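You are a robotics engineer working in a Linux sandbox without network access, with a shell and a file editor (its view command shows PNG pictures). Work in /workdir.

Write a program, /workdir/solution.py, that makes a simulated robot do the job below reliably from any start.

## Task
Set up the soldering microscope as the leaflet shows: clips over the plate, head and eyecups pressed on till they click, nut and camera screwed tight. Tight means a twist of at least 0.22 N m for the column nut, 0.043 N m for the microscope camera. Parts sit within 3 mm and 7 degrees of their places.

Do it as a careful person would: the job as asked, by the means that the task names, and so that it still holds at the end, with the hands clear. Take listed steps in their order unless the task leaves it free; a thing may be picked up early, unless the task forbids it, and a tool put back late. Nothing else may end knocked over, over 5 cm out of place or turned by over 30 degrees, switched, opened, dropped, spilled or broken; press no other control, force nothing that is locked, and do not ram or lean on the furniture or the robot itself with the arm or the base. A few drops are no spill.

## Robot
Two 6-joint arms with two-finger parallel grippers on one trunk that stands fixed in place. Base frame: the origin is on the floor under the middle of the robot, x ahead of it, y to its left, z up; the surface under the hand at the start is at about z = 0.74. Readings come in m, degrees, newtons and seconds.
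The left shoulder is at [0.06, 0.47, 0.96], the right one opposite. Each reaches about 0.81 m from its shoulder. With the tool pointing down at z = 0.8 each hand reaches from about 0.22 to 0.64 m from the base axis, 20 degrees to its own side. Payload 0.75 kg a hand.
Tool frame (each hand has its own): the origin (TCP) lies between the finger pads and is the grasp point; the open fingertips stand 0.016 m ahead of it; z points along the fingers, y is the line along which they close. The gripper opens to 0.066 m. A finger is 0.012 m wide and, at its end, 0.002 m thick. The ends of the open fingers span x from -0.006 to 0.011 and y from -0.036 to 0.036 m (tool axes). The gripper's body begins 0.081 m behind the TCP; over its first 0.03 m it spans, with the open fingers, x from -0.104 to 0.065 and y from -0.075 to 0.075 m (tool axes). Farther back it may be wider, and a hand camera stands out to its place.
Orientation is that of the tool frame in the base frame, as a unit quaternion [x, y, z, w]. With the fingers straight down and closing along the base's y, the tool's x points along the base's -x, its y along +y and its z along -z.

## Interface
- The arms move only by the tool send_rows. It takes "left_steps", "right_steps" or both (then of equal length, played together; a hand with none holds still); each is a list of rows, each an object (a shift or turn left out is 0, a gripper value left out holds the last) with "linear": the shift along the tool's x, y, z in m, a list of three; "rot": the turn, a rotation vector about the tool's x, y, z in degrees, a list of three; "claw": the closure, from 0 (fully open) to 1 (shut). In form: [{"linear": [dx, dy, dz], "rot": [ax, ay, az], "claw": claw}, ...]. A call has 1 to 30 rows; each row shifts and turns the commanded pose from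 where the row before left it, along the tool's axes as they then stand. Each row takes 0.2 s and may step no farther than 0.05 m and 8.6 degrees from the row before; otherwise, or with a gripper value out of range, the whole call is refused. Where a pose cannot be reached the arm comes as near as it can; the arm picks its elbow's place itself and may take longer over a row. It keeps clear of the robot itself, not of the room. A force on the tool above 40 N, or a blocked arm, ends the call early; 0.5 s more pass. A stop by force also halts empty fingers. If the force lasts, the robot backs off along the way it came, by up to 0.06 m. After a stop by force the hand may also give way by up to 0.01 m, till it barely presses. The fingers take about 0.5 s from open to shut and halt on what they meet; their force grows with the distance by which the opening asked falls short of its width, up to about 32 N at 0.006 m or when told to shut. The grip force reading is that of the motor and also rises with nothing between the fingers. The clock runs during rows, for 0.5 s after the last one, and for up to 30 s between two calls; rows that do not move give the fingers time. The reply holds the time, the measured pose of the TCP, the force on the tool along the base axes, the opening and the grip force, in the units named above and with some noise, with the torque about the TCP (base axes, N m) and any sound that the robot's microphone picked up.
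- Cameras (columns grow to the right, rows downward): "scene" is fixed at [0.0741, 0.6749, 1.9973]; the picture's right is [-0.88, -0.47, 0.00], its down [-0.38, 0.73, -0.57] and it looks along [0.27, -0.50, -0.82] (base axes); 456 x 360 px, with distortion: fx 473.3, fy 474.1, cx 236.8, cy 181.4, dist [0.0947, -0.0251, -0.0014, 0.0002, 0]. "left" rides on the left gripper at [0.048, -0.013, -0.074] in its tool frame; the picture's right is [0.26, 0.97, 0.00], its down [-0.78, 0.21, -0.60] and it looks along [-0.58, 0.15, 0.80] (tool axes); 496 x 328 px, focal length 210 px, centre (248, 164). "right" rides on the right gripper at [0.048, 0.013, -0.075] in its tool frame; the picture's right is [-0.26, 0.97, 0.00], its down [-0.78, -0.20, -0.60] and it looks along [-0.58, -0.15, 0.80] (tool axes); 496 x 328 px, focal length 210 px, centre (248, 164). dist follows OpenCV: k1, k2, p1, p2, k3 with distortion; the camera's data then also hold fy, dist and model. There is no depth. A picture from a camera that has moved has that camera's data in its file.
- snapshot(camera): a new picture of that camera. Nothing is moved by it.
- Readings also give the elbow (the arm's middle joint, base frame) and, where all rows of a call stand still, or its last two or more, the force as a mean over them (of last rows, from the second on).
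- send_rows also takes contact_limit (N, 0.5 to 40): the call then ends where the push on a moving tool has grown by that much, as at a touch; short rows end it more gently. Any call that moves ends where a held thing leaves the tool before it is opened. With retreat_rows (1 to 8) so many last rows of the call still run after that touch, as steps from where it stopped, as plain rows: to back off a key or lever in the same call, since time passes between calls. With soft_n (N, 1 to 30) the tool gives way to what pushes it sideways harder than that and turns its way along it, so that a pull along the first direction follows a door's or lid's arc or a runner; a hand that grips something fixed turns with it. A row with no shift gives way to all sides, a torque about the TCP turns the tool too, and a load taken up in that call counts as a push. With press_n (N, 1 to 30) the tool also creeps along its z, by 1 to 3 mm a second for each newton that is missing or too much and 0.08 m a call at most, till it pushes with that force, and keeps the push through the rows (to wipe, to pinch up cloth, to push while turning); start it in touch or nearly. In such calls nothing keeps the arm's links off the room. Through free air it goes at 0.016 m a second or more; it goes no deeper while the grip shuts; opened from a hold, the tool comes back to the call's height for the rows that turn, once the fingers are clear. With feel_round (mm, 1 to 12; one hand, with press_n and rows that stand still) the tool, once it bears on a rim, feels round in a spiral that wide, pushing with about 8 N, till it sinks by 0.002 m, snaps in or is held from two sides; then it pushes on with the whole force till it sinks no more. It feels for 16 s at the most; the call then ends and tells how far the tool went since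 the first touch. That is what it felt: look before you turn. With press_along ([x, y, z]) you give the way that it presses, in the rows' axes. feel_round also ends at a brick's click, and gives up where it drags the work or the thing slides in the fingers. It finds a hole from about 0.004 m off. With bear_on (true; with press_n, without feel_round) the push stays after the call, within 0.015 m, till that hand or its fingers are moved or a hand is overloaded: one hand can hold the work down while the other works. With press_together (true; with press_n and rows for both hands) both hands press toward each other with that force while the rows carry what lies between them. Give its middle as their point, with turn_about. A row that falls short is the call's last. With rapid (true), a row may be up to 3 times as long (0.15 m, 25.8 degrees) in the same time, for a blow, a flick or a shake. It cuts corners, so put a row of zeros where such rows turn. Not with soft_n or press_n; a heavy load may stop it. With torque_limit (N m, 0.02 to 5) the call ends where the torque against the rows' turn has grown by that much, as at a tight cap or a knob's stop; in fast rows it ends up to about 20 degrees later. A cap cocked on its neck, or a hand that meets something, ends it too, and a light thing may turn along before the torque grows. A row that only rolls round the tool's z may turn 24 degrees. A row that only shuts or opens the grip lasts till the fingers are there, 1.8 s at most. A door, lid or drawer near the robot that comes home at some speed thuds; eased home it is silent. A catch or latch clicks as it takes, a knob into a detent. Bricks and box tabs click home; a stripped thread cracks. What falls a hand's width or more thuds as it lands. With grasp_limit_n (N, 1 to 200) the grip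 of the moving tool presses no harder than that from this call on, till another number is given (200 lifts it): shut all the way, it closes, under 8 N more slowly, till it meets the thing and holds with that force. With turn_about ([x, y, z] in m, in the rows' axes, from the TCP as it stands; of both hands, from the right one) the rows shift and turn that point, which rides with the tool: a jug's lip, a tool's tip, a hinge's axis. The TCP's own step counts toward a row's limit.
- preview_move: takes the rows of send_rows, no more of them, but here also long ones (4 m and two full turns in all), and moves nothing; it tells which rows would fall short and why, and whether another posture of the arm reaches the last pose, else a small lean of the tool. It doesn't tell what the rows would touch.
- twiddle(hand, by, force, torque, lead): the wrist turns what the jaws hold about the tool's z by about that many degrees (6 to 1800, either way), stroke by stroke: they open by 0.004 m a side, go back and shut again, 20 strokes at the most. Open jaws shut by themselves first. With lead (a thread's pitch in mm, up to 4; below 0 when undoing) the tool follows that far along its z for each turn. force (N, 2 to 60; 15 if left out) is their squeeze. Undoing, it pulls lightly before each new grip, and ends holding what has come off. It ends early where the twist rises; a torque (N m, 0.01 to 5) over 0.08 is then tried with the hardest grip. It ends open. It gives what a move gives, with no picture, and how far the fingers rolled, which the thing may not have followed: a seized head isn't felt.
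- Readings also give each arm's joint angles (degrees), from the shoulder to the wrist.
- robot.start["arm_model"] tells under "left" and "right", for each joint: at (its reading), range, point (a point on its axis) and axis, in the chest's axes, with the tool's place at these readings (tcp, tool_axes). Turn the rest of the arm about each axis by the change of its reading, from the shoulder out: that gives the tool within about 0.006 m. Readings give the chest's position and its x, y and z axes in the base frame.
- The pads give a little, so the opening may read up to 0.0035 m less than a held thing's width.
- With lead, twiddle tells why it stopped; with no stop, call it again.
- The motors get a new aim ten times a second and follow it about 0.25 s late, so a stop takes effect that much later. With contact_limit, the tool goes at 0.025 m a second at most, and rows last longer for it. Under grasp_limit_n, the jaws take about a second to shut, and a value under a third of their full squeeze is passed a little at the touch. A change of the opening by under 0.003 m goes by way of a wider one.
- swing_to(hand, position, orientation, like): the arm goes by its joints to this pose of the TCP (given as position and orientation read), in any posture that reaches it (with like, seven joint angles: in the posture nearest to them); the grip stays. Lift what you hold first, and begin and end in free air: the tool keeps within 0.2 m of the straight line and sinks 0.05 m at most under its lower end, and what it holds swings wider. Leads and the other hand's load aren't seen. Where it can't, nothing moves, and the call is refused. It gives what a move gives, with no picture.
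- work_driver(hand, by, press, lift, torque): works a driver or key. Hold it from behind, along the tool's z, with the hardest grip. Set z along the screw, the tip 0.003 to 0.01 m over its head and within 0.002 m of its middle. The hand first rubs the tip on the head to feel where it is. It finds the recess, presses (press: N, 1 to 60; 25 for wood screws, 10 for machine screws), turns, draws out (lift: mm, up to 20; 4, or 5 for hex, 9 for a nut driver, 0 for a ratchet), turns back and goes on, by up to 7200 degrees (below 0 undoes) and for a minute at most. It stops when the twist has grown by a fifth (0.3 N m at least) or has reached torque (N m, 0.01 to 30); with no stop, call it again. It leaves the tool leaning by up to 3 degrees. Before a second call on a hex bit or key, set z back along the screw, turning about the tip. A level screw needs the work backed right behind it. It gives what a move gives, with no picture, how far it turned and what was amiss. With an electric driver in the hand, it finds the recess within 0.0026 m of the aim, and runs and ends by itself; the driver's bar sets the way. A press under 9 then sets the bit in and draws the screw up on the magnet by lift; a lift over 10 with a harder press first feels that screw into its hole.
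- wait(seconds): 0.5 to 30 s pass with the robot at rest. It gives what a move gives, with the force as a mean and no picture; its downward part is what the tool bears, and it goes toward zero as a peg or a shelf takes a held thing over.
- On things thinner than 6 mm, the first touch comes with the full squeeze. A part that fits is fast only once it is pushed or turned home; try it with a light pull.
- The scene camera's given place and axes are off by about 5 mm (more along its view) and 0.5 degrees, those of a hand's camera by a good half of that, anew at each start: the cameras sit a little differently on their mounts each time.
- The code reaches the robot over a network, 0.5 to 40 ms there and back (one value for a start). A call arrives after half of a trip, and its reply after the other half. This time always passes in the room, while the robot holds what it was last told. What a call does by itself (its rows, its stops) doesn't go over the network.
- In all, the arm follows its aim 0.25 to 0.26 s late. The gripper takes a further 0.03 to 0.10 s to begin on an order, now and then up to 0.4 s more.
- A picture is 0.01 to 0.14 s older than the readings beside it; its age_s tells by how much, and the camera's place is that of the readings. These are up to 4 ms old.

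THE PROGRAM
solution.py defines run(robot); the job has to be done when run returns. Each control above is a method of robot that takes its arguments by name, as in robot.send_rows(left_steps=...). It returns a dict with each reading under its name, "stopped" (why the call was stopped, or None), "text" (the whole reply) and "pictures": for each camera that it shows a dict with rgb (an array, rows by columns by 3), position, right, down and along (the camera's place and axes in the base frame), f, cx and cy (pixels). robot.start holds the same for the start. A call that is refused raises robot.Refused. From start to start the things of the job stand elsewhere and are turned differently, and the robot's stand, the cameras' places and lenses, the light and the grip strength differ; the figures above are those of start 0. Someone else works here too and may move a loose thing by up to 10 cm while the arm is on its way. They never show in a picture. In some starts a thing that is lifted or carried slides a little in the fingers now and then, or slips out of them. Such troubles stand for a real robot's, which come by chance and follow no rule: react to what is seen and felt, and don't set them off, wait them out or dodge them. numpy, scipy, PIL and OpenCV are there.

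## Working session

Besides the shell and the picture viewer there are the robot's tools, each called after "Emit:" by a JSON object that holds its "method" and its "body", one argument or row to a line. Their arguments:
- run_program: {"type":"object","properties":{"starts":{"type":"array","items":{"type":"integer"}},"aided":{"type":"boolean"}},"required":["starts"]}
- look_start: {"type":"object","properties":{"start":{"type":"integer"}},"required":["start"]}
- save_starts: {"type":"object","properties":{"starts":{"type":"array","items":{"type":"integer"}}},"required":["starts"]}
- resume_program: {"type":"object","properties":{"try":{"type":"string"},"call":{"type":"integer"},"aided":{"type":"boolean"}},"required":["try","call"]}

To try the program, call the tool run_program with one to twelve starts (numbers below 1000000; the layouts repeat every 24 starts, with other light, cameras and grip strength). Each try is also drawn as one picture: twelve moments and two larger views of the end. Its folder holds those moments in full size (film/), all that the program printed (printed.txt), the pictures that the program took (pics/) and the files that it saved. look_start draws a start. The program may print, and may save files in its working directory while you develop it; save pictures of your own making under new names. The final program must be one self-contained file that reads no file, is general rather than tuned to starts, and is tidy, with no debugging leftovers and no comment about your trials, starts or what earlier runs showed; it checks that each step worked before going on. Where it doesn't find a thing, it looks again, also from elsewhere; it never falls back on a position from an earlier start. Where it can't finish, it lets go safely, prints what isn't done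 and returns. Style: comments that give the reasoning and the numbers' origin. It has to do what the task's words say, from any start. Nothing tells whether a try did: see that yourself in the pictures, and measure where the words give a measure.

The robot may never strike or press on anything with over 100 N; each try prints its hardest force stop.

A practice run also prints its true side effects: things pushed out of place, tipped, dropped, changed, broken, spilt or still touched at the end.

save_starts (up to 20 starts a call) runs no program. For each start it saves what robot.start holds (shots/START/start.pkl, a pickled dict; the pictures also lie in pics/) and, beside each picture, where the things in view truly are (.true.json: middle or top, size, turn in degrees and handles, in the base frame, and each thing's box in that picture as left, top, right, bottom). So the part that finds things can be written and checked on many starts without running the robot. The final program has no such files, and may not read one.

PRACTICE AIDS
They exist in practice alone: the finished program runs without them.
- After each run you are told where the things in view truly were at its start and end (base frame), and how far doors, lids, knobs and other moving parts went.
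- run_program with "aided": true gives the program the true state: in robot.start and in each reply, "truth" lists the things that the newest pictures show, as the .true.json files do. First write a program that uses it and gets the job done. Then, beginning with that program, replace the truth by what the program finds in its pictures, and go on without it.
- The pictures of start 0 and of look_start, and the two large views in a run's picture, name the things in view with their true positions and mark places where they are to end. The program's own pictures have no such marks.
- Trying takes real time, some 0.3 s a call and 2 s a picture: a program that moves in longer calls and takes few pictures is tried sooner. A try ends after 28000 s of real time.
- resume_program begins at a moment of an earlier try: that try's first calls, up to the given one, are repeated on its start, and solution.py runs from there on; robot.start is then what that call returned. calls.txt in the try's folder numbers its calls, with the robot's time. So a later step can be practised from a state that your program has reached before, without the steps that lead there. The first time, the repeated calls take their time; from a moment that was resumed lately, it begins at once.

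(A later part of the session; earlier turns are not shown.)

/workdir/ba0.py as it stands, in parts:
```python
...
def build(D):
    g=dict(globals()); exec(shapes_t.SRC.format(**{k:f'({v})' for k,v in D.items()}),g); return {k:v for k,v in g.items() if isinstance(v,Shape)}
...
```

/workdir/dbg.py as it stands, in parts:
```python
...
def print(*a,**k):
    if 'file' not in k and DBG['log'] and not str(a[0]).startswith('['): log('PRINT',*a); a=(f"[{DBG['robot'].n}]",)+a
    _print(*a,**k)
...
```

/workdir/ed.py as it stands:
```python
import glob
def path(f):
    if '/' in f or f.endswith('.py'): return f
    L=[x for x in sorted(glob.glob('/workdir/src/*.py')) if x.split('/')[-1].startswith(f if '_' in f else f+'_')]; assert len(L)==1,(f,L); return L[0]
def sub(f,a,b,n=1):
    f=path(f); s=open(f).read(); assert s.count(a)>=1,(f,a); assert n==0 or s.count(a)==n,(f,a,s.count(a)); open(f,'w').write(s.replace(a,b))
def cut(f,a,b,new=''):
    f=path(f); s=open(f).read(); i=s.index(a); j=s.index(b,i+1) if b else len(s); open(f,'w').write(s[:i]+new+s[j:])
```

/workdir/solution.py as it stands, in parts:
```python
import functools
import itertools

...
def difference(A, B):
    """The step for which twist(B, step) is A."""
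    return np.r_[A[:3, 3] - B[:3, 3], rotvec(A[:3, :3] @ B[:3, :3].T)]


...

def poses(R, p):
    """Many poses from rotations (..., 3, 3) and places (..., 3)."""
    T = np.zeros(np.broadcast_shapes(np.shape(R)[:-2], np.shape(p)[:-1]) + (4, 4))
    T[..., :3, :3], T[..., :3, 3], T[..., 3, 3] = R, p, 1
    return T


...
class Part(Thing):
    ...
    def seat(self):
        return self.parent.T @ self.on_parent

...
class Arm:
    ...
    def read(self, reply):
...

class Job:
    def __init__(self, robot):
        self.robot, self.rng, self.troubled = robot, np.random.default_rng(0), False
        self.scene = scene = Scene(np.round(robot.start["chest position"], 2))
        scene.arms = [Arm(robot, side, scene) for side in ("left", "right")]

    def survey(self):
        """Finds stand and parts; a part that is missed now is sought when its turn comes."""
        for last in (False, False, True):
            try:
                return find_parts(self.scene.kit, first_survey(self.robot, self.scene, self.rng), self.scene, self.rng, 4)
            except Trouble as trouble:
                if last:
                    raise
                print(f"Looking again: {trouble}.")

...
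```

```bash
cd /workdir && cat > e.py <<'E'
from ed import *
sub('a_geom','''import functools
''','''"""Sets up the soldering microscope in the leaflet's order.

The arms' readings are some millimetres and degrees off, more than the seats' play, so the work goes by sight:
 1. The scene camera places the board roughly. The hand cameras then view it from many postures, which
    calibrates each arm and shows where every part lies.
 2. Each part has a model whose edges are fitted to the pictures: where it lies, in the fingers, and in its seat.
    One picture shows both the held part and its seat, so the arm's errors drop out of their difference.
 3. Arm and grasp are chosen so that the part can be both taken and seated; if there are none, it is set down
    on the way and grasped anew.
 4. Head and eyecups are pressed till their click is heard; nut and camera are turned till their twist has risen.
Every step is checked. A mishap raises Trouble, after which the work goes on from what is then seen.

Lengths are in m and joint angles in radians unless said otherwise; other angles are in degrees; a pose T is a 4 x 4 matrix.
"""
import functools
''')
sub('a_geom','''v[0]))



def poses''','''v[0]))


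def poses''')
sub('m_job','''class Job:
''','''MISHAPS = (Trouble, ValueError)                 # a picture with nothing in it can leave a fit without a solution


class Job:
''')
sub('m_job','except Trouble as trouble','except MISHAPS as trouble',0)
E
python e.py && cat > build.sh <<'E'
#!/bin/bash
# build.sh [extra files]: solution = src + extras
python - <<'P'
import glob
open('solution.py','w').write('\n\n\n'.join(open(f).read().strip('\n') for f in sorted(glob.glob('src/*.py')))+'\n')
P
for f in "$@"; do echo >> solution.py; cat $f >> solution.py; done
python -m py_compile solution.py && wc -l solution.py
E
./build.sh; python -c "
import glob; print([f for f in sorted(glob.glob('src/*.py'))])"; python -c "
import runpy; d=runpy.run_path('solution.py'); print(d['run'])"; cat src/h_sur*; awk 'length>140' solution.py | wc -l
```

```text
2887 solution.py
['src/a_geom.py', 'src/b_kin.py', 'src/c_mesh.py', 'src/d_shapes.py', 'src/da_kit.py', 'src/e_vision.py', 'src/f_scene.py', 'src/g_arm.py', 'src/h_survey.py', 'src/i_find.py', 'src/j_plan.py', 'src/k_skills.py', 'src/l_screw.py', 'src/m_job.py']
<function run at 0x7fba7affeac0>


# ---------------------------------------------------------------- a first look round

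WORK_X, WORK_Y = (-0.19, 0.38), (-0.59, 0.59)           # the bench within the arms' reach, in the board's axes


def sweep(T, xs, ys, yaws, score):
    """Slides a pose over the table to where it scores best, on a coarse grid and then on a fine one."""
    for fine in (False, True):
        tried = grid(xs, ys, yaws)
        places = poses(turns(EZ, tried[:, 2])[:, :3, :3] @ T[:3, :3], T[:3, 3] + tried * [1, 1, 0])
        T = places[score(T, places, fine).argmax()]
        xs, ys, yaws = (np.linspace(-1.5, 1.5, 13) * (line[1] - line[0]) for line in (xs, ys, yaws))
    return T


def find_board(views, scene):
    """The board with the stand, by their edges in the scene camera's pictures; an arm may hide them in any one.
    Returns the share of those edges that the best picture shows."""
    def score(T, places, fine):
        scene.set_board(T)
        outline = Outline(views[0], [scene.trunk] + scene.fixed, scene.marks, spacing=3, most=40)
        motions = inv(views[0].T) @ places @ inv(T) @ views[0].T
        return sum(np.maximum(edge_scores(view, outline, motions, 1.2 if fine else 2.5), 0) ** 2 for view in views)

    scene.set_board(sweep(shift(0.42, 0, TABLE_Z + BOARD_THICKNESS), np.arange(-.16, .17, .012), np.arange(-.36, .37, .012),
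                          np.arange(-30, 31, 2.5), score))
    found = [np.array(list(fit([view], scene.things, {}, scene.marks, (2,)).values())) for view in views]
    return max(np.average(one[:, 0], weights=one[:, 1] + 1) for one in found)


def find_leaflet(views, scene):
    """The leaflet behind the board: where the pictures are bright just within its outline and less so just outside.
    An arm may hide it from any one camera, so all pictures count."""
    ups, acrosses = np.linspace(25, 270, 7), np.linspace(-190, 190, 8)

    def outline(grown):
        points = np.vstack([grid([0], [-210 - grown, 210 + grown], ups), grid([0], acrosses, [-grown, 297 + grown])])
        return apply(turn(EY, 30), points * MM)

    def score(_, places, fine):
        total = np.zeros(len(places))
        for view in views:
            red = view.smooth(1)[..., 0]                # the blue table is dark in it
            paper, seen = np.minimum(red / np.quantile(red, 0.97), 1), inv(view.T) @ places
            within, outside = (view.pixels(carry(seen, outline(k * (4 if fine else 10)))) for k in (-1, 1))
            total += ((lookup(paper, within) - lookup(paper, outside)) * view.inside(within) * view.inside(outside)).sum(1)
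        return total

    scene.leaflet.T = sweep(scene.board.T @ at(180, 300, -8), np.arange(-.03, .13, .015), np.arange(-.24, .25, .015),
                            np.arange(-24, 25, 3), score)


def in_sight(arm, q, points):
    """Which points the hand's camera would show in these postures, with their offsets from it."""
    cameras = arm.cal.tool(q) @ arm.cal.mount
    offsets = points - cameras[:, None, :3, 3]
    local = offsets @ cameras[:, :3, :3]
    u, v = (local[..., k] / np.maximum(local[..., 2], 1e-4) for k in (0, 1))
    # The open fingers leave free the picture's top and a strip down its middle.
    free = (v < -0.28) | (np.abs(u) < 0.24)
    return free & (np.abs(u) < 1.1) & (np.abs(v) < 0.72) & (local[..., 2] > 0.04), offsets


def outlooks(arm, centres, distances, rng):
    """Free postures from which the hand's camera looks at these points from various sides."""
    count = len(centres)
    outward = np.degrees(np.arctan2(*(centres - arm.chain.shoulder)[:, 1::-1].T))
    T = (turns(EZ, outward + rng.uniform(-70, 70, count)) @ turns(EY, 180 - rng.uniform(-15, 55, count))
         @ turns(EZ, rng.uniform(-100, 100, count)))
    ray = arm.cal.mount[:3, :3] @ unit([0, -0.45, 1])
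    T[:, :3, 3] = centres - np.einsum("nij,nj->ni", T[:, :3, :3], arm.cal.mount[:3, 3] + np.outer(distances, ray))
    q = arm.angles(T)
    return q[(arm.room(q) > 8) & (np.abs(q[:, 3]) < 80 * DEG) & (np.abs(q[:, 5]) < 130 * DEG)]


def plan_survey(arms, scene, spots, views, count, distances, rng):
    """Postures that, added to some views, see each of the spots from near by and from several sides."""
    def sightings(arm, q):
        seen, offsets = in_sight(arm, q, spots)
        far, ray = np.linalg.norm(offsets, axis=2), unit(offsets)
        return (np.eye(3) - ray[..., None] * ray[..., None, :]) * (seen * (0.3 / np.maximum(far, 0.2)) ** 3)[..., None, None]

    options, gains, balls = [], [], hand_balls(Arm.WIDEST)
    for arm in arms:
        q = outlooks(arm, spots[rng.integers(len(spots), size=2500)], rng.uniform(*distances, 2500), rng)
        # Parts may stand anywhere: the hand stays 25 mm above the tallest.
        q = q[(carry(arm.cal.tool(q), balls[:, :3])[..., 2] - balls[:, 3]).min(1) > TABLE_Z + 0.123][:300]
        q = q[arm.gaps(q, Arm.WIDEST) > 25 * MM]
        gains.append(sightings(arm, q))
        options += [(arm, posture) for posture in q]
    gains, chosen = np.concatenate(gains), []
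    known = sum((sightings(view.arm, view.q[None])[0] for view in views), np.tile(0.3 * np.eye(3), (len(spots), 1, 1)))
    for _ in range(min(count, len(options))):
        best = np.trace(np.linalg.inv(known + gains), axis1=2, axis2=3).sum(1).argmin()
        known, gains[best] = known + gains[best], 0
        chosen.append(options[best])
    return chosen


def in_turn(postures, start):
    """Orders postures so that each is near the one before."""
    left, ordered = list(postures), []
    while left:
        start = left.pop(int(np.argmin([np.abs(q - start).max() for q in left])))
        ordered.append(start)
    return ordered


def orient(view, scene):
    """Fits a hand camera's pose to the board and the stand, and teaches its arm. Returns whether that worked."""
    view.arm.expect(view)
    doubt = 2.5 * np.degrees(np.sqrt(np.diag(np.linalg.inv(view.info))[3:].max()))
    if doubt > 1.5:
        aim_camera(view, scene.things, scene.marks, min(np.ceil(doubt) + 1, 8))
    view.info = np.linalg.inv(np.linalg.inv(view.info) + 25 * UNMODELLED)
    found = fit([view], scene.things, {}, scene.marks, (8, 5, 3, 2) if doubt > 1.5 else (5, 3, 2))
    share, count = np.array(list(found.values())).T
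    good = count.sum() > 60 and share @ count > 0.45 * count.sum()
    if good:
        view.arm.cal.learn([view])
    return good


def tour(scene, planned):
    """Takes a picture from each planned posture."""
    views = []
    for arm in sorted(scene.arms, key=lambda arm: arm.parked):
        for k, posture in enumerate(in_turn([q for owner, q in planned if owner is arm], arm.q)):
            try:
                scene.use(arm).travel(posture, anchored=k == 0)
            except NoWay:
                continue
            views.append(arm.look())
            orient(views[-1], scene)
    for view in views:
        view.arm.expect(view)
        view.info = None
    return views


def find_trunk(views, scene):
    """The scene's axes are those in which the scene camera has placed the board, some 20 mm off the base's.
    The arms' feet and then the beam's edges tell where the trunk stands in them."""
    scene.trunk.T = pose(None, scene.chest + np.mean([arm.cal.values[:3] for arm in scene.arms], 0))
    fit(views, scene.things, {scene.trunk: information(scene.trunk.T, (8, 0.1, 1), (0.01, 0.01, 0.5))}, (), (12, 8, 4, 2))


def bench_spots(scene):
    spots = apply(scene.board.T, grid(np.arange(*WORK_X, .045)[:-1] + .03, np.arange(*WORK_Y, .045)[:-2] + .05, [0.02]))
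    near = np.min([np.linalg.norm(spots - arm.chain.shoulder, axis=1) for arm in scene.arms], 0) < 0.74
    return spots[near & (scene.clearance(spots[:, None] + 0.08 * EZ, 0.04, [scene.stand] + scene.parts) > 0)]


def overview(robot, scene):
    """Places board and leaflet by the scene camera, with the arms in other postures until the board shows.
    A board that is in sight shows a third of its edges at least, one fitted to an arm half of that."""
    views = [View(robot.start["pictures"]["scene"])]
    find_board(views, scene)
    find_leaflet(views, scene)
    for swing in (0, 35, 70):
        for arm in scene.arms:
            arm.travel(arm.parking + np.r_[np.sign(arm.parking[0]) * swing * DEG, np.zeros(5)])
        views.append(View(robot.snapshot(camera="scene")["pictures"]["scene"]))
        if find_board(views, scene) > 0.3:
            find_leaflet(views, scene)
            return views
    raise Trouble("the stand is nowhere to be seen")


def first_survey(robot, scene, rng):
    """Pictures of the whole bench from the hands' cameras, which are calibrated on the way."""
    overviews, planned = overview(robot, scene), []
    for arm in scene.arms:
        # The stand has the most edges, so the first looks go to it, from sides as different as may be.
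        q = outlooks(arm, np.tile(apply(scene.stand.T, [-0.03, 0, 0.02]), (600, 1)), rng.uniform(0.27, 0.33, 600), rng)
        q = q[(arm.gaps(q, Arm.WIDEST) > 29 * MM) & (arm.cal.tool(q)[:, 2, 3] > TABLE_Z + 0.18)]
        planned += [(arm, q[k]) for k in (np.abs(q[:, 5]).argmin(), q[:, 5].argmin(), q[:, 5].argmax())]
    views = tour(scene, planned)
    find_trunk(views, scene)
    find_leaflet(overviews + views, scene)
    views += tour(scene, plan_survey(scene.arms, scene, bench_spots(scene), views, 16, (0.24, 0.36), rng))
    for view in views:
        orient(view, scene)
    for view in views:
        view.arm.expect(view)
        view.info = None
    find_trunk(views, scene)
    find_leaflet(views, scene)
    fit(views, scene.things, {scene.leaflet: information(scene.leaflet.T, (15, 15, 2), (0.5, 1.5, 3))}, (), (12, 8, 4, 2))
    return views
0
```

Emit:
{"method": "run_program", "body": {
  "starts": [120,121,122,123,124,125,126,127,128,129,130,131]
}}

```text
start 120: the program ran to its end; ended at 1446 s after 1005 calls; force stops 0; side effects: none; picture: runs/060_start120/film.png
truly, at the start (base frame, m): stage plate middle [0.343, 0.288, 0.751], turned -151.0 degrees; stage clip middle [0.363, 0.128, 0.753], turned -27.0 degrees; stage clip middle [0.338, 0.194, 0.753], turned 12.0 degrees; long spacer middle [0.519, 0.232, 0.785], turned 133.0 degrees; focus arm middle [0.494, 0.136, 0.773], turned -90.0 degrees; red collar middle [0.325, 0.052, 0.754], turned -173.0 degrees; ring light middle [0.438, 0.267, 0.762], turned -145.0 degrees; zoom body middle [0.636, -0.149, 0.785], turned -61.0 degrees; eyepiece middle [0.414, -0.236, 0.773], turned -5.0 degrees; eyepiece middle [0.417, -0.599, 0.755], turned -38.0 degrees; camera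 adapter middle [0.394, -0.298, 0.776], turned -173.0 degrees; column nut middle [0.471, 0.387, 0.748], turned 69.0 degrees; microscope head middle [0.54, -0.407, 0.784], turned -126.0 degrees; eyecup middle [0.659, -0.234, 0.748], turned 129.0 degrees; eyecup middle [0.649, -0.354, 0.748], turned -164.0 degrees; microscope camera middle [0.437, -0.412, 0.769], turned 76.0 degrees
truly, at the end (base frame, m): stage plate middle [0.403, -0.098, 0.773], turned 36.0 degrees; stage clip middle [0.419, -0.064, 0.776], turned -28.0 degrees; stage clip middle [0.421, -0.132, 0.776], turned -153.0 degrees; long spacer middle [0.508, -0.097, 0.819], turned 90.0 degrees; focus arm middle [0.45, -0.098, 0.882], turned -90.0 degrees; red collar middle [0.508, -0.098, 0.913], turned 90.0 degrees; ring light middle [0.403, -0.098, 0.865], turned 62.0 degrees; zoom body middle [0.409, -0.098, 0.891], turned -90.0 degrees; eyepiece middle [0.368, -0.068, 0.996], turned 45.0 degrees; eyepiece middle [0.369, -0.13, 0.996], turned 107.0 degrees; camera adapter middle [0.413, -0.099, 0.994], turned 91.0 degrees; column nut middle [0.508, -0.098, 0.927], turned -95.0 degrees; microscope head middle [0.394, -0.099, 0.964], turned -89.0 degrees; eyecup middle [0.356, -0.131, 1.019], turned -101.0 degrees; eyecup middle [0.355, -0.069, 1.019], turned -28.0 degrees; microscope camera middle [0.413, -0.099, 1.038], turned 13.0 degrees
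Trying again: the stage plate is not in its place.
Trying again: the fingers do not get round the eyepiece.
The microscope is set up.

start 121: the program ran to its end; ended at 1585 s after 1030 calls; force stops 0; side effects: none; picture: runs/060_start121/film.png
truly, at the start (base frame, m): stage plate middle [0.232, 0.245, 0.753], turned -33.0 degrees; stage clip middle [0.424, 0.498, 0.745], turned -155.0 degrees; stage clip middle [0.242, 0.367, 0.753], turned 44.0 degrees; long spacer middle [0.477, 0.178, 0.785], turned -9.0 degrees; focus arm middle [0.394, 0.286, 0.773], turned -90.0 degrees; red collar middle [0.311, 0.21, 0.754], turned 102.0 degrees; ring light middle [0.252, 0.43, 0.762], turned 162.0 degrees; zoom body middle [0.533, 0.01, 0.785], turned -167.0 degrees; eyepiece middle [0.372, -0.28, 0.773], turned -45.0 degrees; eyepiece middle [0.336, -0.097, 0.773], turned -67.0 degrees; camera adapter middle [0.209, -0.163, 0.776], turned 75.0 degrees; column nut middle [0.329, 0.468, 0.748], turned 105.0 degrees; microscope head middle [0.465, -0.25, 0.784], turned 145.0 degrees; eyecup middle [0.306, -0.336, 0.754], turned 136.0 degrees; eyecup middle [0.229, -0.275, 0.756], turned 87.0 degrees; microscope camera middle [0.616, -0.073, 0.761], turned -125.0 degrees
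truly, at the end (base frame, m): stage plate middle [0.302, 0.052, 0.773], turned 85.0 degrees; stage clip middle [0.318, 0.018, 0.776], turned -153.0 degrees; stage clip middle [0.319, 0.086, 0.776], turned -27.0 degrees; long spacer middle [0.407, 0.051, 0.819], turned 0.0 degrees; focus arm middle [0.349, 0.053, 0.882], turned -91.0 degrees; red collar middle [0.407, 0.051, 0.913], turned 89.0 degrees; ring light middle [0.302, 0.054, 0.865], turned 125.0 degrees; zoom body middle [0.308, 0.054, 0.891], turned -93.0 degrees; eyepiece middle [0.266, 0.025, 0.996], turned 15.0 degrees; eyepiece middle [0.269, 0.087, 0.996], turned -52.0 degrees; camera adapter middle [0.312, 0.054, 0.994], turned 51.0 degrees; column nut middle [0.407, 0.052, 0.927], turned 17.0 degrees; microscope head middle [0.293, 0.055, 0.964], turned -93.0 degrees; eyecup middle [0.256, 0.088, 1.019], turned -31.0 degrees; eyecup middle [0.253, 0.026, 1.019], turned 25.0 degrees; microscope camera middle [0.312, 0.054, 1.038], turned -37.0 degrees
Trying again: the left arm was stopped: stopped in row 9 (left hand): the held thing left the tool; the commanded pose is now the measured one.
Trying again: the left arm was stopped: stopped in row 8 (left hand): the held thing left the tool; the commanded pose is now the measured one.
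The microscope is set up.

start 122: the program ran to its end; ended at 1272 s after 894 calls; force stops 0; side effects: none; picture: runs/060_start122/film.png
truly, at the start (base frame, m): stage plate middle [0.272, 0.191, 0.753], turned -163.0 degrees; stage clip middle [0.479, 0.425, 0.745], turned 23.0 degrees; stage clip middle [0.379, 0.424, 0.745], turned 15.0 degrees; long spacer middle [0.475, 0.167, 0.785], turned 89.0 degrees; focus arm middle [0.444, 0.236, 0.773], turned -90.0 degrees; red collar middle [0.349, 0.156, 0.754], turned 117.0 degrees; ring light middle [0.278, 0.38, 0.762], turned 48.0 degrees; zoom body middle [0.572, -0.162, 0.785], turned 101.0 degrees; eyepiece middle [0.313, -0.155, 0.773], turned -11.0 degrees; eyepiece middle [0.582, -0.043, 0.765], turned -94.0 degrees; camera adapter middle [0.324, -0.314, 0.776], turned 87.0 degrees; column nut middle [0.586, 0.072, 0.748], turned -174.0 degrees; microscope head middle [0.56, -0.278, 0.781], turned -5.0 degrees; eyecup middle [0.439, -0.199, 0.756], turned 82.0 degrees; eyecup middle [0.391, -0.292, 0.756], turned -162.0 degrees; microscope camera middle [0.451, -0.376, 0.769], turned -10.0 degrees
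truly, at the end (base frame, m): stage plate middle [0.351, 0.001, 0.773], turned -78.0 degrees; stage clip middle [0.368, -0.033, 0.776], turned -152.0 degrees; stage clip middle [0.369, 0.034, 0.776], turned -26.0 degrees; long spacer middle [0.457, 0.0, 0.819], turned 0.0 degrees; focus arm middle [0.399, 0.0, 0.882], turned -90.0 degrees; red collar middle [0.457, 0.0, 0.913], turned 180.0 degrees; ring light middle [0.351, 0.0, 0.865], turned 69.0 degrees; zoom body middle [0.357, 0.0, 0.891], turned -90.0 degrees; eyepiece middle [0.317, -0.032, 0.996], turned 29.0 degrees; eyepiece middle [0.316, 0.03, 0.996], turned 8.0 degrees; camera adapter middle [0.362, 0.0, 0.994], turned -81.0 degrees; column nut middle [0.457, 0.001, 0.927], turned 92.0 degrees; microscope head middle [0.342, 0.0, 0.964], turned -89.0 degrees; eyecup middle [0.304, -0.032, 1.019], turned 106.0 degrees; eyecup middle [0.303, 0.03, 1.019], turned -41.0 degrees; microscope camera middle [0.362, 0.0, 1.038], turned -165.0 degrees
Trying again: the fingers do not get round the column nut.
The microscope is set up.

start 123: the program ran to its end; ended at 1342 s after 949 calls; force stops 0; side effects: none; picture: runs/060_start123/film.png
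truly, at the start (base frame, m): stage plate middle [0.287, 0.394, 0.751], turned 132.0 degrees; stage clip middle [0.304, 0.256, 0.763], turned -90.0 degrees; stage clip middle [0.293, 0.313, 0.753], turned -26.0 degrees; long spacer middle [0.29, 0.111, 0.785], turned 89.0 degrees; focus arm middle [0.444, 0.236, 0.773], turned -90.0 degrees; red collar middle [0.3, 0.171, 0.754], turned 31.0 degrees; ring light middle [0.419, 0.363, 0.762], turned -42.0 degrees; zoom body middle [0.609, -0.074, 0.785], turned -105.0 degrees; eyepiece middle [0.31, -0.24, 0.773], turned 94.0 degrees; eyepiece middle [0.279, -0.35, 0.773], turned -47.0 degrees; camera adapter middle [0.336, -0.356, 0.776], turned -179.0 degrees; column nut middle [0.427, 0.151, 0.756], turned -59.0 degrees; microscope head middle [0.438, -0.405, 0.779], turned -3.0 degrees; eyecup middle [0.668, -0.25, 0.748], turned 178.0 degrees; eyecup middle [0.682, -0.17, 0.748], turned 162.0 degrees; microscope camera middle [0.389, -0.262, 0.769], turned 26.0 degrees
truly, at the end (base frame, m): stage plate middle [0.354, 0.0, 0.773], turned 20.0 degrees; stage clip middle [0.37, -0.034, 0.776], turned -154.0 degrees; long spacer middle [0.458, -0.001, 0.819], turned 0.0 degrees; focus arm middle [0.401, 0.001, 0.882], turned -91.0 degrees; red collar middle [0.459, -0.001, 0.913], turned 89.0 degrees; ring light middle [0.353, 0.002, 0.865], turned -59.0 degrees; zoom body middle [0.359, 0.002, 0.891], turned -93.0 degrees; eyepiece middle [0.318, -0.028, 0.996], turned 120.0 degrees; eyepiece middle [0.319, 0.033, 0.996], turned -3.0 degrees; camera adapter middle [0.363, 0.002, 0.994], turned 12.0 degrees; column nut middle [0.458, 0.0, 0.927], turned 159.0 degrees; microscope head middle [0.344, 0.002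, 0.964], turned -91.0 degrees; eyecup middle [0.306, 0.034, 1.019], turned -57.0 degrees; eyecup middle [0.305, -0.028, 1.019], turned -65.0 degrees; microscope camera middle [0.363, 0.002, 1.038], turned 178.0 degrees; folded teal t-shirt middle [0.422, 0.781, 0.769], turned -89.0 degrees
Trying again: the right arm does not reach that far.
Trying again: as it is held, the microscope head cannot be put there.
The microscope is set up.

start 124: the program ran to its end; ended at 1368 s after 970 calls; force stops 0; side effects: none; picture: runs/060_start124/film.png
truly, at the start (base frame, m): stage plate middle [0.279, 0.387, 0.752], turned 43.0 degrees; stage clip middle [0.268, 0.168, 0.753], turned -15.0 degrees; stage clip middle [0.381, 0.129, 0.753], turned 30.0 degrees; long spacer middle [0.58, 0.046, 0.777], turned -122.0 degrees; focus arm middle [0.444, 0.236, 0.773], turned -90.0 degrees; ring light middle [0.388, 0.318, 0.762], turned 5.0 degrees; zoom body middle [0.47, -0.225, 0.793], turned -49.0 degrees; eyepiece middle [0.387, -0.125, 0.773], turned -165.0 degrees; eyepiece middle [0.508, -0.368, 0.773], turned 32.0 degrees; camera adapter middle [0.65, -0.042, 0.768], turned 120.0 degrees; column nut middle [0.468, 0.419, 0.748], turned -165.0 degrees; microscope head middle [0.275, -0.363, 0.784], turned 178.0 degrees; eyecup middle [0.553, -0.028, 0.752], turned 170.0 degrees; eyecup middle [0.37, -0.24, 0.756], turned -93.0 degrees; microscope camera middle [0.396, -0.427, 0.76], turned 84.0 degrees; microscope stand middle [0.392, 0.001, 0.84], turned -90.0 degrees
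truly, at the end (base frame, m): stage plate middle [0.352, 0.001, 0.773], turned 58.0 degrees; stage clip middle [0.369, -0.032, 0.776], turned -154.0 degrees; long spacer middle [0.457, 0.001, 0.819], turned -91.0 degrees; focus arm middle [0.399, 0.003, 0.882], turned -91.0 degrees; red collar middle [0.457, 0.001, 0.913], turned 179.0 degrees; ring light middle [0.351, 0.004, 0.865], turned 2.0 degrees; zoom body middle [0.357, 0.004, 0.891], turned -93.0 degrees; eyepiece middle [0.316, 0.034, 0.996], turned -50.0 degrees; eyepiece middle [0.318, -0.028, 0.996], turned 111.0 degrees; camera adapter middle [0.362, 0.005, 0.994], turned 100.0 degrees; column nut middle [0.457, 0.001, 0.927], turned -156.0 degrees; microscope head middle [0.342, 0.004, 0.964], turned -88.0 degrees; eyecup middle [0.303, 0.034, 1.019], turned -99.0 degrees; eyecup middle [0.305, -0.028, 1.019], turned -74.0 degrees; microscope camera middle [0.362, 0.005, 1.038], turned 4.0 degrees; folded teal t-shirt middle [0.422, 0.781, 0.769], turned -89.0 degrees
truly, parts that move: return box right front ear turns from 90 (shut) to 0 (open) degrees: -0 at the start, -0 to -0 on the way, -0 at the end
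Trying again: the fingers do not get round the column nut.
Trying again: the eyepiece is not where it was.
The microscope is set up.

start 125: the program ran to its end; ended at 1557 s after 1057 calls; force stops 0; side effects: none; picture: runs/060_start125/film.png
truly, at the start (base frame, m): stage plate middle [0.397, 0.344, 0.753], turned -57.0 degrees; stage clip middle [0.514, 0.421, 0.745], turned 70.0 degrees; stage clip middle [0.248, 0.356, 0.752], turned 11.0 degrees; long spacer middle [0.315, 0.373, 0.785], turned -23.0 degrees; focus arm middle [0.618, 0.023, 0.769], turned 83.0 degrees; red collar middle [0.376, 0.115, 0.754], turned 163.0 degrees; ring light middle [0.487, 0.231, 0.762], turned 117.0 degrees; zoom body middle [0.663, -0.166, 0.785], turned -179.0 degrees; eyepiece middle [0.292, 0.136, 0.773], turned 55.0 degrees; eyepiece middle [0.446, -0.321, 0.773], turned 34.0 degrees; camera adapter middle [0.317, -0.323, 0.776], turned -6.0 degrees; column nut middle [0.474, 0.31, 0.756], turned -17.0 degrees; microscope head middle [0.563, -0.326, 0.78], turned -166.0 degrees; eyecup middle [0.352, -0.179, 0.756], turned 92.0 degrees; eyecup middle [0.33, -0.391, 0.752], turned -58.0 degrees; microscope camera middle [0.41, -0.22, 0.769], turned -38.0 degrees
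truly, at the end (base frame, m): stage plate middle [0.353, 0.002, 0.773], turned -171.0 degrees; stage clip middle [0.37, 0.036, 0.776], turned -26.0 degrees; long spacer middle [0.458, 0.002, 0.819], turned 0.0 degrees; focus arm middle [0.4, 0.002, 0.882], turned -90.0 degrees; red collar middle [0.458, 0.002, 0.913], turned 179.0 degrees; ring light middle [0.353, 0.003, 0.865], turned 116.0 degrees; zoom body middle [0.359, 0.003, 0.891], turned -92.0 degrees; eyepiece middle [0.319, -0.029, 0.996], turned -42.0 degrees; eyepiece middle [0.317, 0.033, 0.996], turned 84.0 degrees; camera adapter middle [0.363, 0.004, 0.994], turned 172.0 degrees; column nut middle [0.458, 0.002, 0.927], turned -144.0 degrees; microscope head middle [0.343, 0.003, 0.964], turned -88.0 degrees; eyecup middle [0.304, 0.033, 1.019], turned 75.0 degrees; eyecup middle [0.306, -0.03, 1.019], turned 56.0 degrees; microscope camera middle [0.363, 0.004, 1.038], turned -90.0 degrees; folded teal t-shirt middle [0.422, 0.781, 0.769], turned -89.0 degrees
Trying again: something has been put beside the focus arm.
Trying again: the fingers missed the focus arm.
Trying again: the focus arm lies otherwise than it seemed to.
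The microscope is set up.

start 126: the program ran to its end; ended at 1372 s after 978 calls; force stops 0; side effects: none; picture: runs/060_start126/film.png
truly, at the start (base frame, m): stage plate middle [0.273, 0.169, 0.753], turned -74.0 degrees; stage clip middle [0.414, 0.305, 0.753], turned -43.0 degrees; stage clip middle [0.272, 0.347, 0.753], turned -74.0 degrees; long spacer middle [0.382, 0.121, 0.785], turned -175.0 degrees; focus arm middle [0.444, 0.236, 0.773], turned -90.0 degrees; red collar middle [0.583, 0.074, 0.746], turned 117.0 degrees; ring light middle [0.398, 0.394, 0.76], turned 82.0 degrees; zoom body middle [0.631, -0.132, 0.766], turned -89.0 degrees; eyepiece middle [0.336, -0.361, 0.773], turned -171.0 degrees; eyepiece middle [0.274, -0.347, 0.773], turned -10.0 degrees; camera adapter middle [0.316, -0.157, 0.776], turned 133.0 degrees; column nut middle [0.526, 0.355, 0.756], turned -83.0 degrees; microscope head middle [0.452, -0.324, 0.784], turned 119.0 degrees; eyecup middle [0.678, -0.176, 0.748], turned 97.0 degrees; eyecup middle [0.259, -0.134, 0.756], turned -122.0 degrees; microscope camera middle [0.341, -0.303, 0.769], turned 28.0 degrees
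truly, at the end (base frame, m): stage plate middle [0.354, 0.0, 0.773], turned 11.0 degrees; stage clip middle [0.369, 0.035, 0.776], turned -31.0 degrees; long spacer middle [0.458, 0.0, 0.819], turned -180.0 degrees; focus arm middle [0.4, 0.0, 0.882], turned -91.0 degrees; red collar middle [0.458, -0.001, 0.913], turned 89.0 degrees; ring light middle [0.352, 0.001, 0.865], turned 28.0 degrees; zoom body middle [0.359, 0.002, 0.891], turned -93.0 degrees; eyepiece middle [0.317, -0.027, 0.996], turned -136.0 degrees; eyepiece middle [0.32, 0.035, 0.996], turned 32.0 degrees; camera adapter middle [0.363, 0.001, 0.994], turned -59.0 degrees; column nut middle [0.458, 0.0, 0.927], turned 174.0 degrees; microscope head middle [0.344, 0.002, 0.964], turned -93.0 degrees; eyecup middle [0.307, 0.036, 1.019], turned -129.0 degrees; eyecup middle [0.303, -0.026, 1.019], turned -39.0 degrees; microscope camera middle [0.363, 0.001, 1.038], turned 168.0 degrees; folded teal t-shirt middle [0.422, 0.781, 0.769], turned -89.0 degrees
Trying again: the focus arm is not where it was.
Trying again: the fingers do not get round the microscope camera.
The microscope is set up.

start 127: the program ran to its end; ended at 1443 s after 1048 calls; force stops 0; side effects: none; picture: runs/060_start127/film.png
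truly, at the start (base frame, m): stage plate middle [0.352, 0.211, 0.753], turned -90.0 degrees; stage clip middle [0.493, 0.195, 0.753], turned -65.0 degrees; stage clip middle [0.497, 0.434, 0.747], turned -132.0 degrees; long spacer middle [0.555, 0.163, 0.785], turned -171.0 degrees; focus arm middle [0.494, 0.286, 0.773], turned -90.0 degrees; red collar middle [0.417, 0.204, 0.754], turned -71.0 degrees; ring light middle [0.371, 0.413, 0.762], turned -83.0 degrees; zoom body middle [0.475, -0.113, 0.793], turned -58.0 degrees; eyepiece middle [0.306, -0.09, 0.773], turned 86.0 degrees; eyepiece middle [0.363, -0.17, 0.773], turned 54.0 degrees; camera adapter middle [0.301, -0.245, 0.776], turned -157.0 degrees; column nut middle [0.483, 0.384, 0.756], turned -90.0 degrees; microscope head middle [0.604, -0.249, 0.78], turned 67.0 degrees; eyecup middle [0.634, -0.122, 0.748], turned 150.0 degrees; eyecup middle [0.442, -0.219, 0.756], turned -36.0 degrees; microscope camera middle [0.449, -0.299, 0.769], turned -1.0 degrees
truly, at the end (base frame, m): stage plate middle [0.404, 0.05, 0.773], turned -83.0 degrees; stage clip middle [0.421, 0.084, 0.776], turned -26.0 degrees; stage clip middle [0.421, 0.016, 0.776], turned -155.0 degrees; long spacer middle [0.509, 0.049, 0.819], turned -180.0 degrees; focus arm middle [0.451, 0.049, 0.882], turned -90.0 degrees; red collar middle [0.509, 0.049, 0.913], turned 89.0 degrees; ring light middle [0.403, 0.049, 0.865], turned -119.0 degrees; zoom body middle [0.409, 0.049, 0.891], turned -91.0 degrees; eyepiece middle [0.367, 0.079, 0.996], turned 89.0 degrees; eyepiece middle [0.37, 0.018, 0.996], turned 77.0 degrees; camera adapter middle [0.414, 0.05, 0.994], turned 158.0 degrees; column nut middle [0.509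, 0.049, 0.927], turned 160.0 degrees; microscope head middle [0.394, 0.049, 0.964], turned -88.0 degrees; eyecup middle [0.356, 0.017, 1.019], turned -114.0 degrees; eyecup middle [0.354, 0.079, 1.019], turned 78.0 degrees; microscope camera middle [0.413, 0.05, 1.038], turned 9.0 degrees
Trying again: as it is held, the stage clip cannot be put there.
Trying again: the right arm does not reach that far.
Trying again: as it is held, the zoom body cannot be put there.
The microscope is set up.

start 128: the program ran to its end; ended at 1381 s after 958 calls; force stops 0; side effects: none; picture: runs/060_start128/film.png
truly, at the start (base frame, m): stage plate middle [0.236, 0.276, 0.753], turned 178.0 degrees; stage clip middle [0.446, 0.538, 0.75], turned -89.0 degrees; stage clip middle [0.372, 0.58, 0.745], turned 115.0 degrees; long spacer middle [0.51, 0.125, 0.777], turned -152.0 degrees; focus arm middle [0.394, 0.386, 0.773], turned -90.0 degrees; red collar middle [0.525, 0.006, 0.746], turned -173.0 degrees; ring light middle [0.239, 0.416, 0.762], turned -130.0 degrees; zoom body middle [0.323, -0.171, 0.793], turned 91.0 degrees; eyepiece middle [0.214, -0.018, 0.773], turned 132.0 degrees; eyepiece middle [0.249, -0.25, 0.765], turned -177.0 degrees; camera adapter middle [0.263, -0.098, 0.776], turned 118.0 degrees; column nut middle [0.259, 0.518, 0.756], turned 24.0 degrees; microscope head middle [0.372, -0.086, 0.784], turned 172.0 degrees; eyecup middle [0.357, 0.269, 0.756], turned 141.0 degrees; eyecup middle [0.234, -0.18, 0.756], turned 157.0 degrees; microscope camera middle [0.459, -0.225, 0.769], turned 49.0 degrees
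truly, at the end (base frame, m): stage plate middle [0.303, 0.151, 0.773], turned -71.0 degrees; long spacer middle [0.408, 0.15, 0.819], turned -91.0 degrees; focus arm middle [0.35, 0.15, 0.882], turned -91.0 degrees; red collar middle [0.408, 0.15, 0.913], turned -91.0 degrees; ring light middle [0.302, 0.152, 0.865], turned -152.0 degrees; zoom body middle [0.309, 0.152, 0.891], turned -93.0 degrees; eyepiece middle [0.269, 0.184, 0.996], turned 107.0 degrees; eyepiece middle [0.268, 0.122, 0.996], turned 171.0 degrees; camera adapter middle [0.313, 0.152, 0.994], turned -157.0 degrees; column nut middle [0.408, 0.15, 0.927], turned -118.0 degrees; microscope head middle [0.294, 0.152, 0.964], turned -91.0 degrees; eyecup middle [0.256, 0.184, 1.019], turned 97.0 degrees; eyecup middle [0.255, 0.122, 1.019], turned 120.0 degrees; microscope camera middle [0.313, 0.152, 1.038], turned -164.0 degrees
The microscope is set up.

start 129: the program ran to its end; ended at 1421 s after 1013 calls; force stops 0; side effects: none; picture: runs/060_start129/film.png
truly, at the start (base frame, m): stage plate middle [0.32, 0.216, 0.753], turned 93.0 degrees; stage clip middle [0.261, 0.13, 0.753], turned -94.0 degrees; long spacer middle [0.468, 0.17, 0.785], turned 166.0 degrees; focus arm middle [0.444, 0.286, 0.773], turned -90.0 degrees; red collar middle [0.4, 0.187, 0.754], turned -154.0 degrees; ring light middle [0.303, 0.49, 0.754], turned -147.0 degrees; zoom body middle [0.605, 0.014, 0.785], turned -46.0 degrees; eyepiece middle [0.523, -0.307, 0.773], turned 89.0 degrees; eyepiece middle [0.45, -0.328, 0.773], turned 166.0 degrees; camera adapter middle [0.432, -0.085, 0.776], turned 168.0 degrees; microscope head middle [0.649, -0.214, 0.776], turned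 -162.0 degrees; eyecup middle [0.483, -0.148, 0.756], turned -118.0 degrees; eyecup middle [0.641, -0.076, 0.748], turned -69.0 degrees; microscope camera middle [0.469, -0.238, 0.769], turned 2.0 degrees; microscope stand middle [0.392, 0.051, 0.84], turned -90.0 degrees; microscope board middle [0.392, 0.051, 0.751], turned -90.0 degrees
truly, at the end (base frame, m): stage plate middle [0.353, 0.051, 0.773], turned 77.0 degrees; stage clip middle [0.37, 0.017, 0.776], turned -153.0 degrees; long spacer middle [0.458, 0.051, 0.819], turned -90.0 degrees; focus arm middle [0.4, 0.051, 0.882], turned -90.0 degrees; red collar middle [0.458, 0.05, 0.913], turned -1.0 degrees; ring light middle [0.353, 0.051, 0.865], turned 164.0 degrees; zoom body middle [0.359, 0.052, 0.891], turned -92.0 degrees; eyepiece middle [0.32, 0.019, 0.996], turned 154.0 degrees; eyepiece middle [0.317, 0.081, 0.996], turned -105.0 degrees; camera adapter middle [0.363, 0.052, 0.994], turned 20.0 degrees; column nut middle [0.458, 0.051, 0.927], turned 111.0 degrees; microscope head middle [0.344, 0.051, 0.964], turned -87.0 degrees; eyecup middle [0.304, 0.08, 1.019], turned -118.0 degrees; eyecup middle [0.307, 0.018, 1.019], turned 57.0 degrees; microscope camera middle [0.363, 0.052, 1.038], turned -167.0 degrees
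Trying again: the red collar sticks.
Trying again: something bars the way to the column nut.
Trying again: the fingers do not get round the microscope head.
The microscope is set up.

start 130: the program ran to its end; ended at 1518 s after 1059 calls; force stops 0; side effects: none; picture: runs/060_start130/film.png
truly, at the start (base frame, m): stage plate middle [0.265, -0.037, 0.753], turned -173.0 degrees; stage clip middle [0.29, 0.065, 0.753], turned -2.0 degrees; stage clip middle [0.485, -0.072, 0.753], turned 154.0 degrees; long spacer middle [0.378, 0.258, 0.777], turned 98.0 degrees; focus arm middle [0.444, 0.036, 0.773], turned -90.0 degrees; red collar middle [0.275, 0.221, 0.746], turned 173.0 degrees; ring light middle [0.387, -0.057, 0.762], turned 144.0 degrees; zoom body middle [0.326, -0.428, 0.793], turned -62.0 degrees; eyepiece middle [0.274, -0.546, 0.773], turned 25.0 degrees; eyepiece middle [0.551, -0.197, 0.765], turned 157.0 degrees; camera adapter middle [0.561, -0.495, 0.768], turned -162.0 degrees; column nut middle [0.488, 0.149, 0.756], turned -176.0 degrees; microscope head middle [0.382, -0.591, 0.782], turned 94.0 degrees; eyecup middle [0.604, -0.353, 0.748], turned -12.0 degrees; eyecup middle [0.487, -0.572, 0.756], turned 151.0 degrees; microscope camera middle [0.484, -0.473, 0.769], turned 153.0 degrees
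truly, at the end (base frame, m): stage plate middle [0.352, -0.198, 0.773], turned 162.0 degrees; stage clip middle [0.369, -0.232, 0.776], turned -154.0 degrees; stage clip middle [0.369, -0.164, 0.776], turned -27.0 degrees; long spacer middle [0.457, -0.198, 0.819], turned 0.0 degrees; focus arm middle [0.399, -0.198, 0.882], turned -91.0 degrees; red collar middle [0.457, -0.199, 0.913], turned -1.0 degrees; ring light middle [0.352, -0.197, 0.865], turned 132.0 degrees; zoom body middle [0.358, -0.197, 0.891], turned -93.0 degrees; eyepiece middle [0.316, -0.227, 0.996], turned 120.0 degrees; eyepiece middle [0.318, -0.165, 0.996], turned -114.0 degrees; camera adapter middle [0.362, -0.197, 0.994], turned -48.0 degrees; column nut middle [0.457, -0.198, 0.927], turned 2.0 degrees; microscope head middle [0.342, -0.196, 0.964], turned -91.0 degrees; eyecup middle [0.305, -0.164, 1.019], turned 95.0 degrees; eyecup middle [0.303, -0.226, 1.019], turned -154.0 degrees; microscope camera middle [0.362, -0.197, 1.038], turned -61.0 degrees
Trying again: something has been put beside the stage clip.
Trying again: the fingers do not get round the ring light.
The microscope is set up.

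start 131: the program ran to its end; ended at 1513 s after 1079 calls; force stops 0; side effects: none; picture: runs/060_start131/film.png
truly, at the start (base frame, m): stage plate middle [0.547, 0.198, 0.753], turned 116.0 degrees; stage clip middle [0.293, 0.035, 0.747], turned -47.0 degrees; stage clip middle [0.361, 0.211, 0.753], turned -13.0 degrees; long spacer middle [0.537, 0.417, 0.785], turned 59.0 degrees; focus arm middle [0.494, 0.286, 0.773], turned -90.0 degrees; red collar middle [0.31, 0.282, 0.754], turned 119.0 degrees; ring light middle [0.452, 0.376, 0.762], turned -90.0 degrees; zoom body middle [0.667, -0.051, 0.785], turned 15.0 degrees; eyepiece middle [0.401, -0.221, 0.773], turned -100.0 degrees; eyepiece middle [0.58, -0.319, 0.773], turned -79.0 degrees; camera adapter middle [0.424, -0.085, 0.776], turned -116.0 degrees; column nut middle [0.389, 0.478, 0.748], turned 165.0 degrees; microscope head middle [0.616, -0.172, 0.776], turned -141.0 degrees; eyecup middle [0.476, -0.087, 0.756], turned 5.0 degrees; eyecup middle [0.62, 0.066, 0.748], turned 162.0 degrees; microscope camera middle [0.348, -0.328, 0.769], turned 34.0 degrees
truly, at the end (base frame, m): long spacer middle [0.509, 0.052, 0.819], turned 0.0 degrees; focus arm middle [0.451, 0.053, 0.882], turned -90.0 degrees; red collar middle [0.509, 0.052, 0.913], turned -91.0 degrees; zoom body middle [0.409, 0.053, 0.891], turned -92.0 degrees; eyepiece middle [0.367, 0.082, 0.996], turned -125.0 degrees; eyepiece middle [0.371, 0.02, 0.996], turned -35.0 degrees; camera adapter middle [0.413, 0.054, 0.994], turned -116.0 degrees; column nut middle [0.509, 0.052, 0.927], turned -174.0 degrees; microscope head middle [0.394, 0.053, 0.964], turned -86.0 degrees; eyecup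 middle [0.353, 0.081, 1.019], turned 74.0 degrees; eyecup middle [0.358, 0.02, 1.019], turned 72.0 degrees; microscope camera middle [0.413, 0.054, 1.038], turned -87.0 degrees
Trying again: the zoom body lies otherwise than it seemed to.
Trying again: the right arm was stopped: stopped in row 8 (right hand): the held thing left the tool; the commanded pose is now the measured one.
The microscope is set up.
```

```bash
cd /workdir && cp solution.py good_060.py && cp -r src src_060 && ls runs/060_start131 && ls runs/060_start131/film && ls runs/060_start131/pics | tail -4
```

```text
calls.txt
film
film.png
pics
printed.txt
solution.py
00_0s.png
01_43s.png
02_90s.png
03_159s.png
04_246s.png
05_344s.png
06_533s.png
07_733s.png
08_903s.png
09_1055s.png
10_1300s.png
11_1513s.png
997_right.json
997_right.png
999_right.json
999_right.png
```

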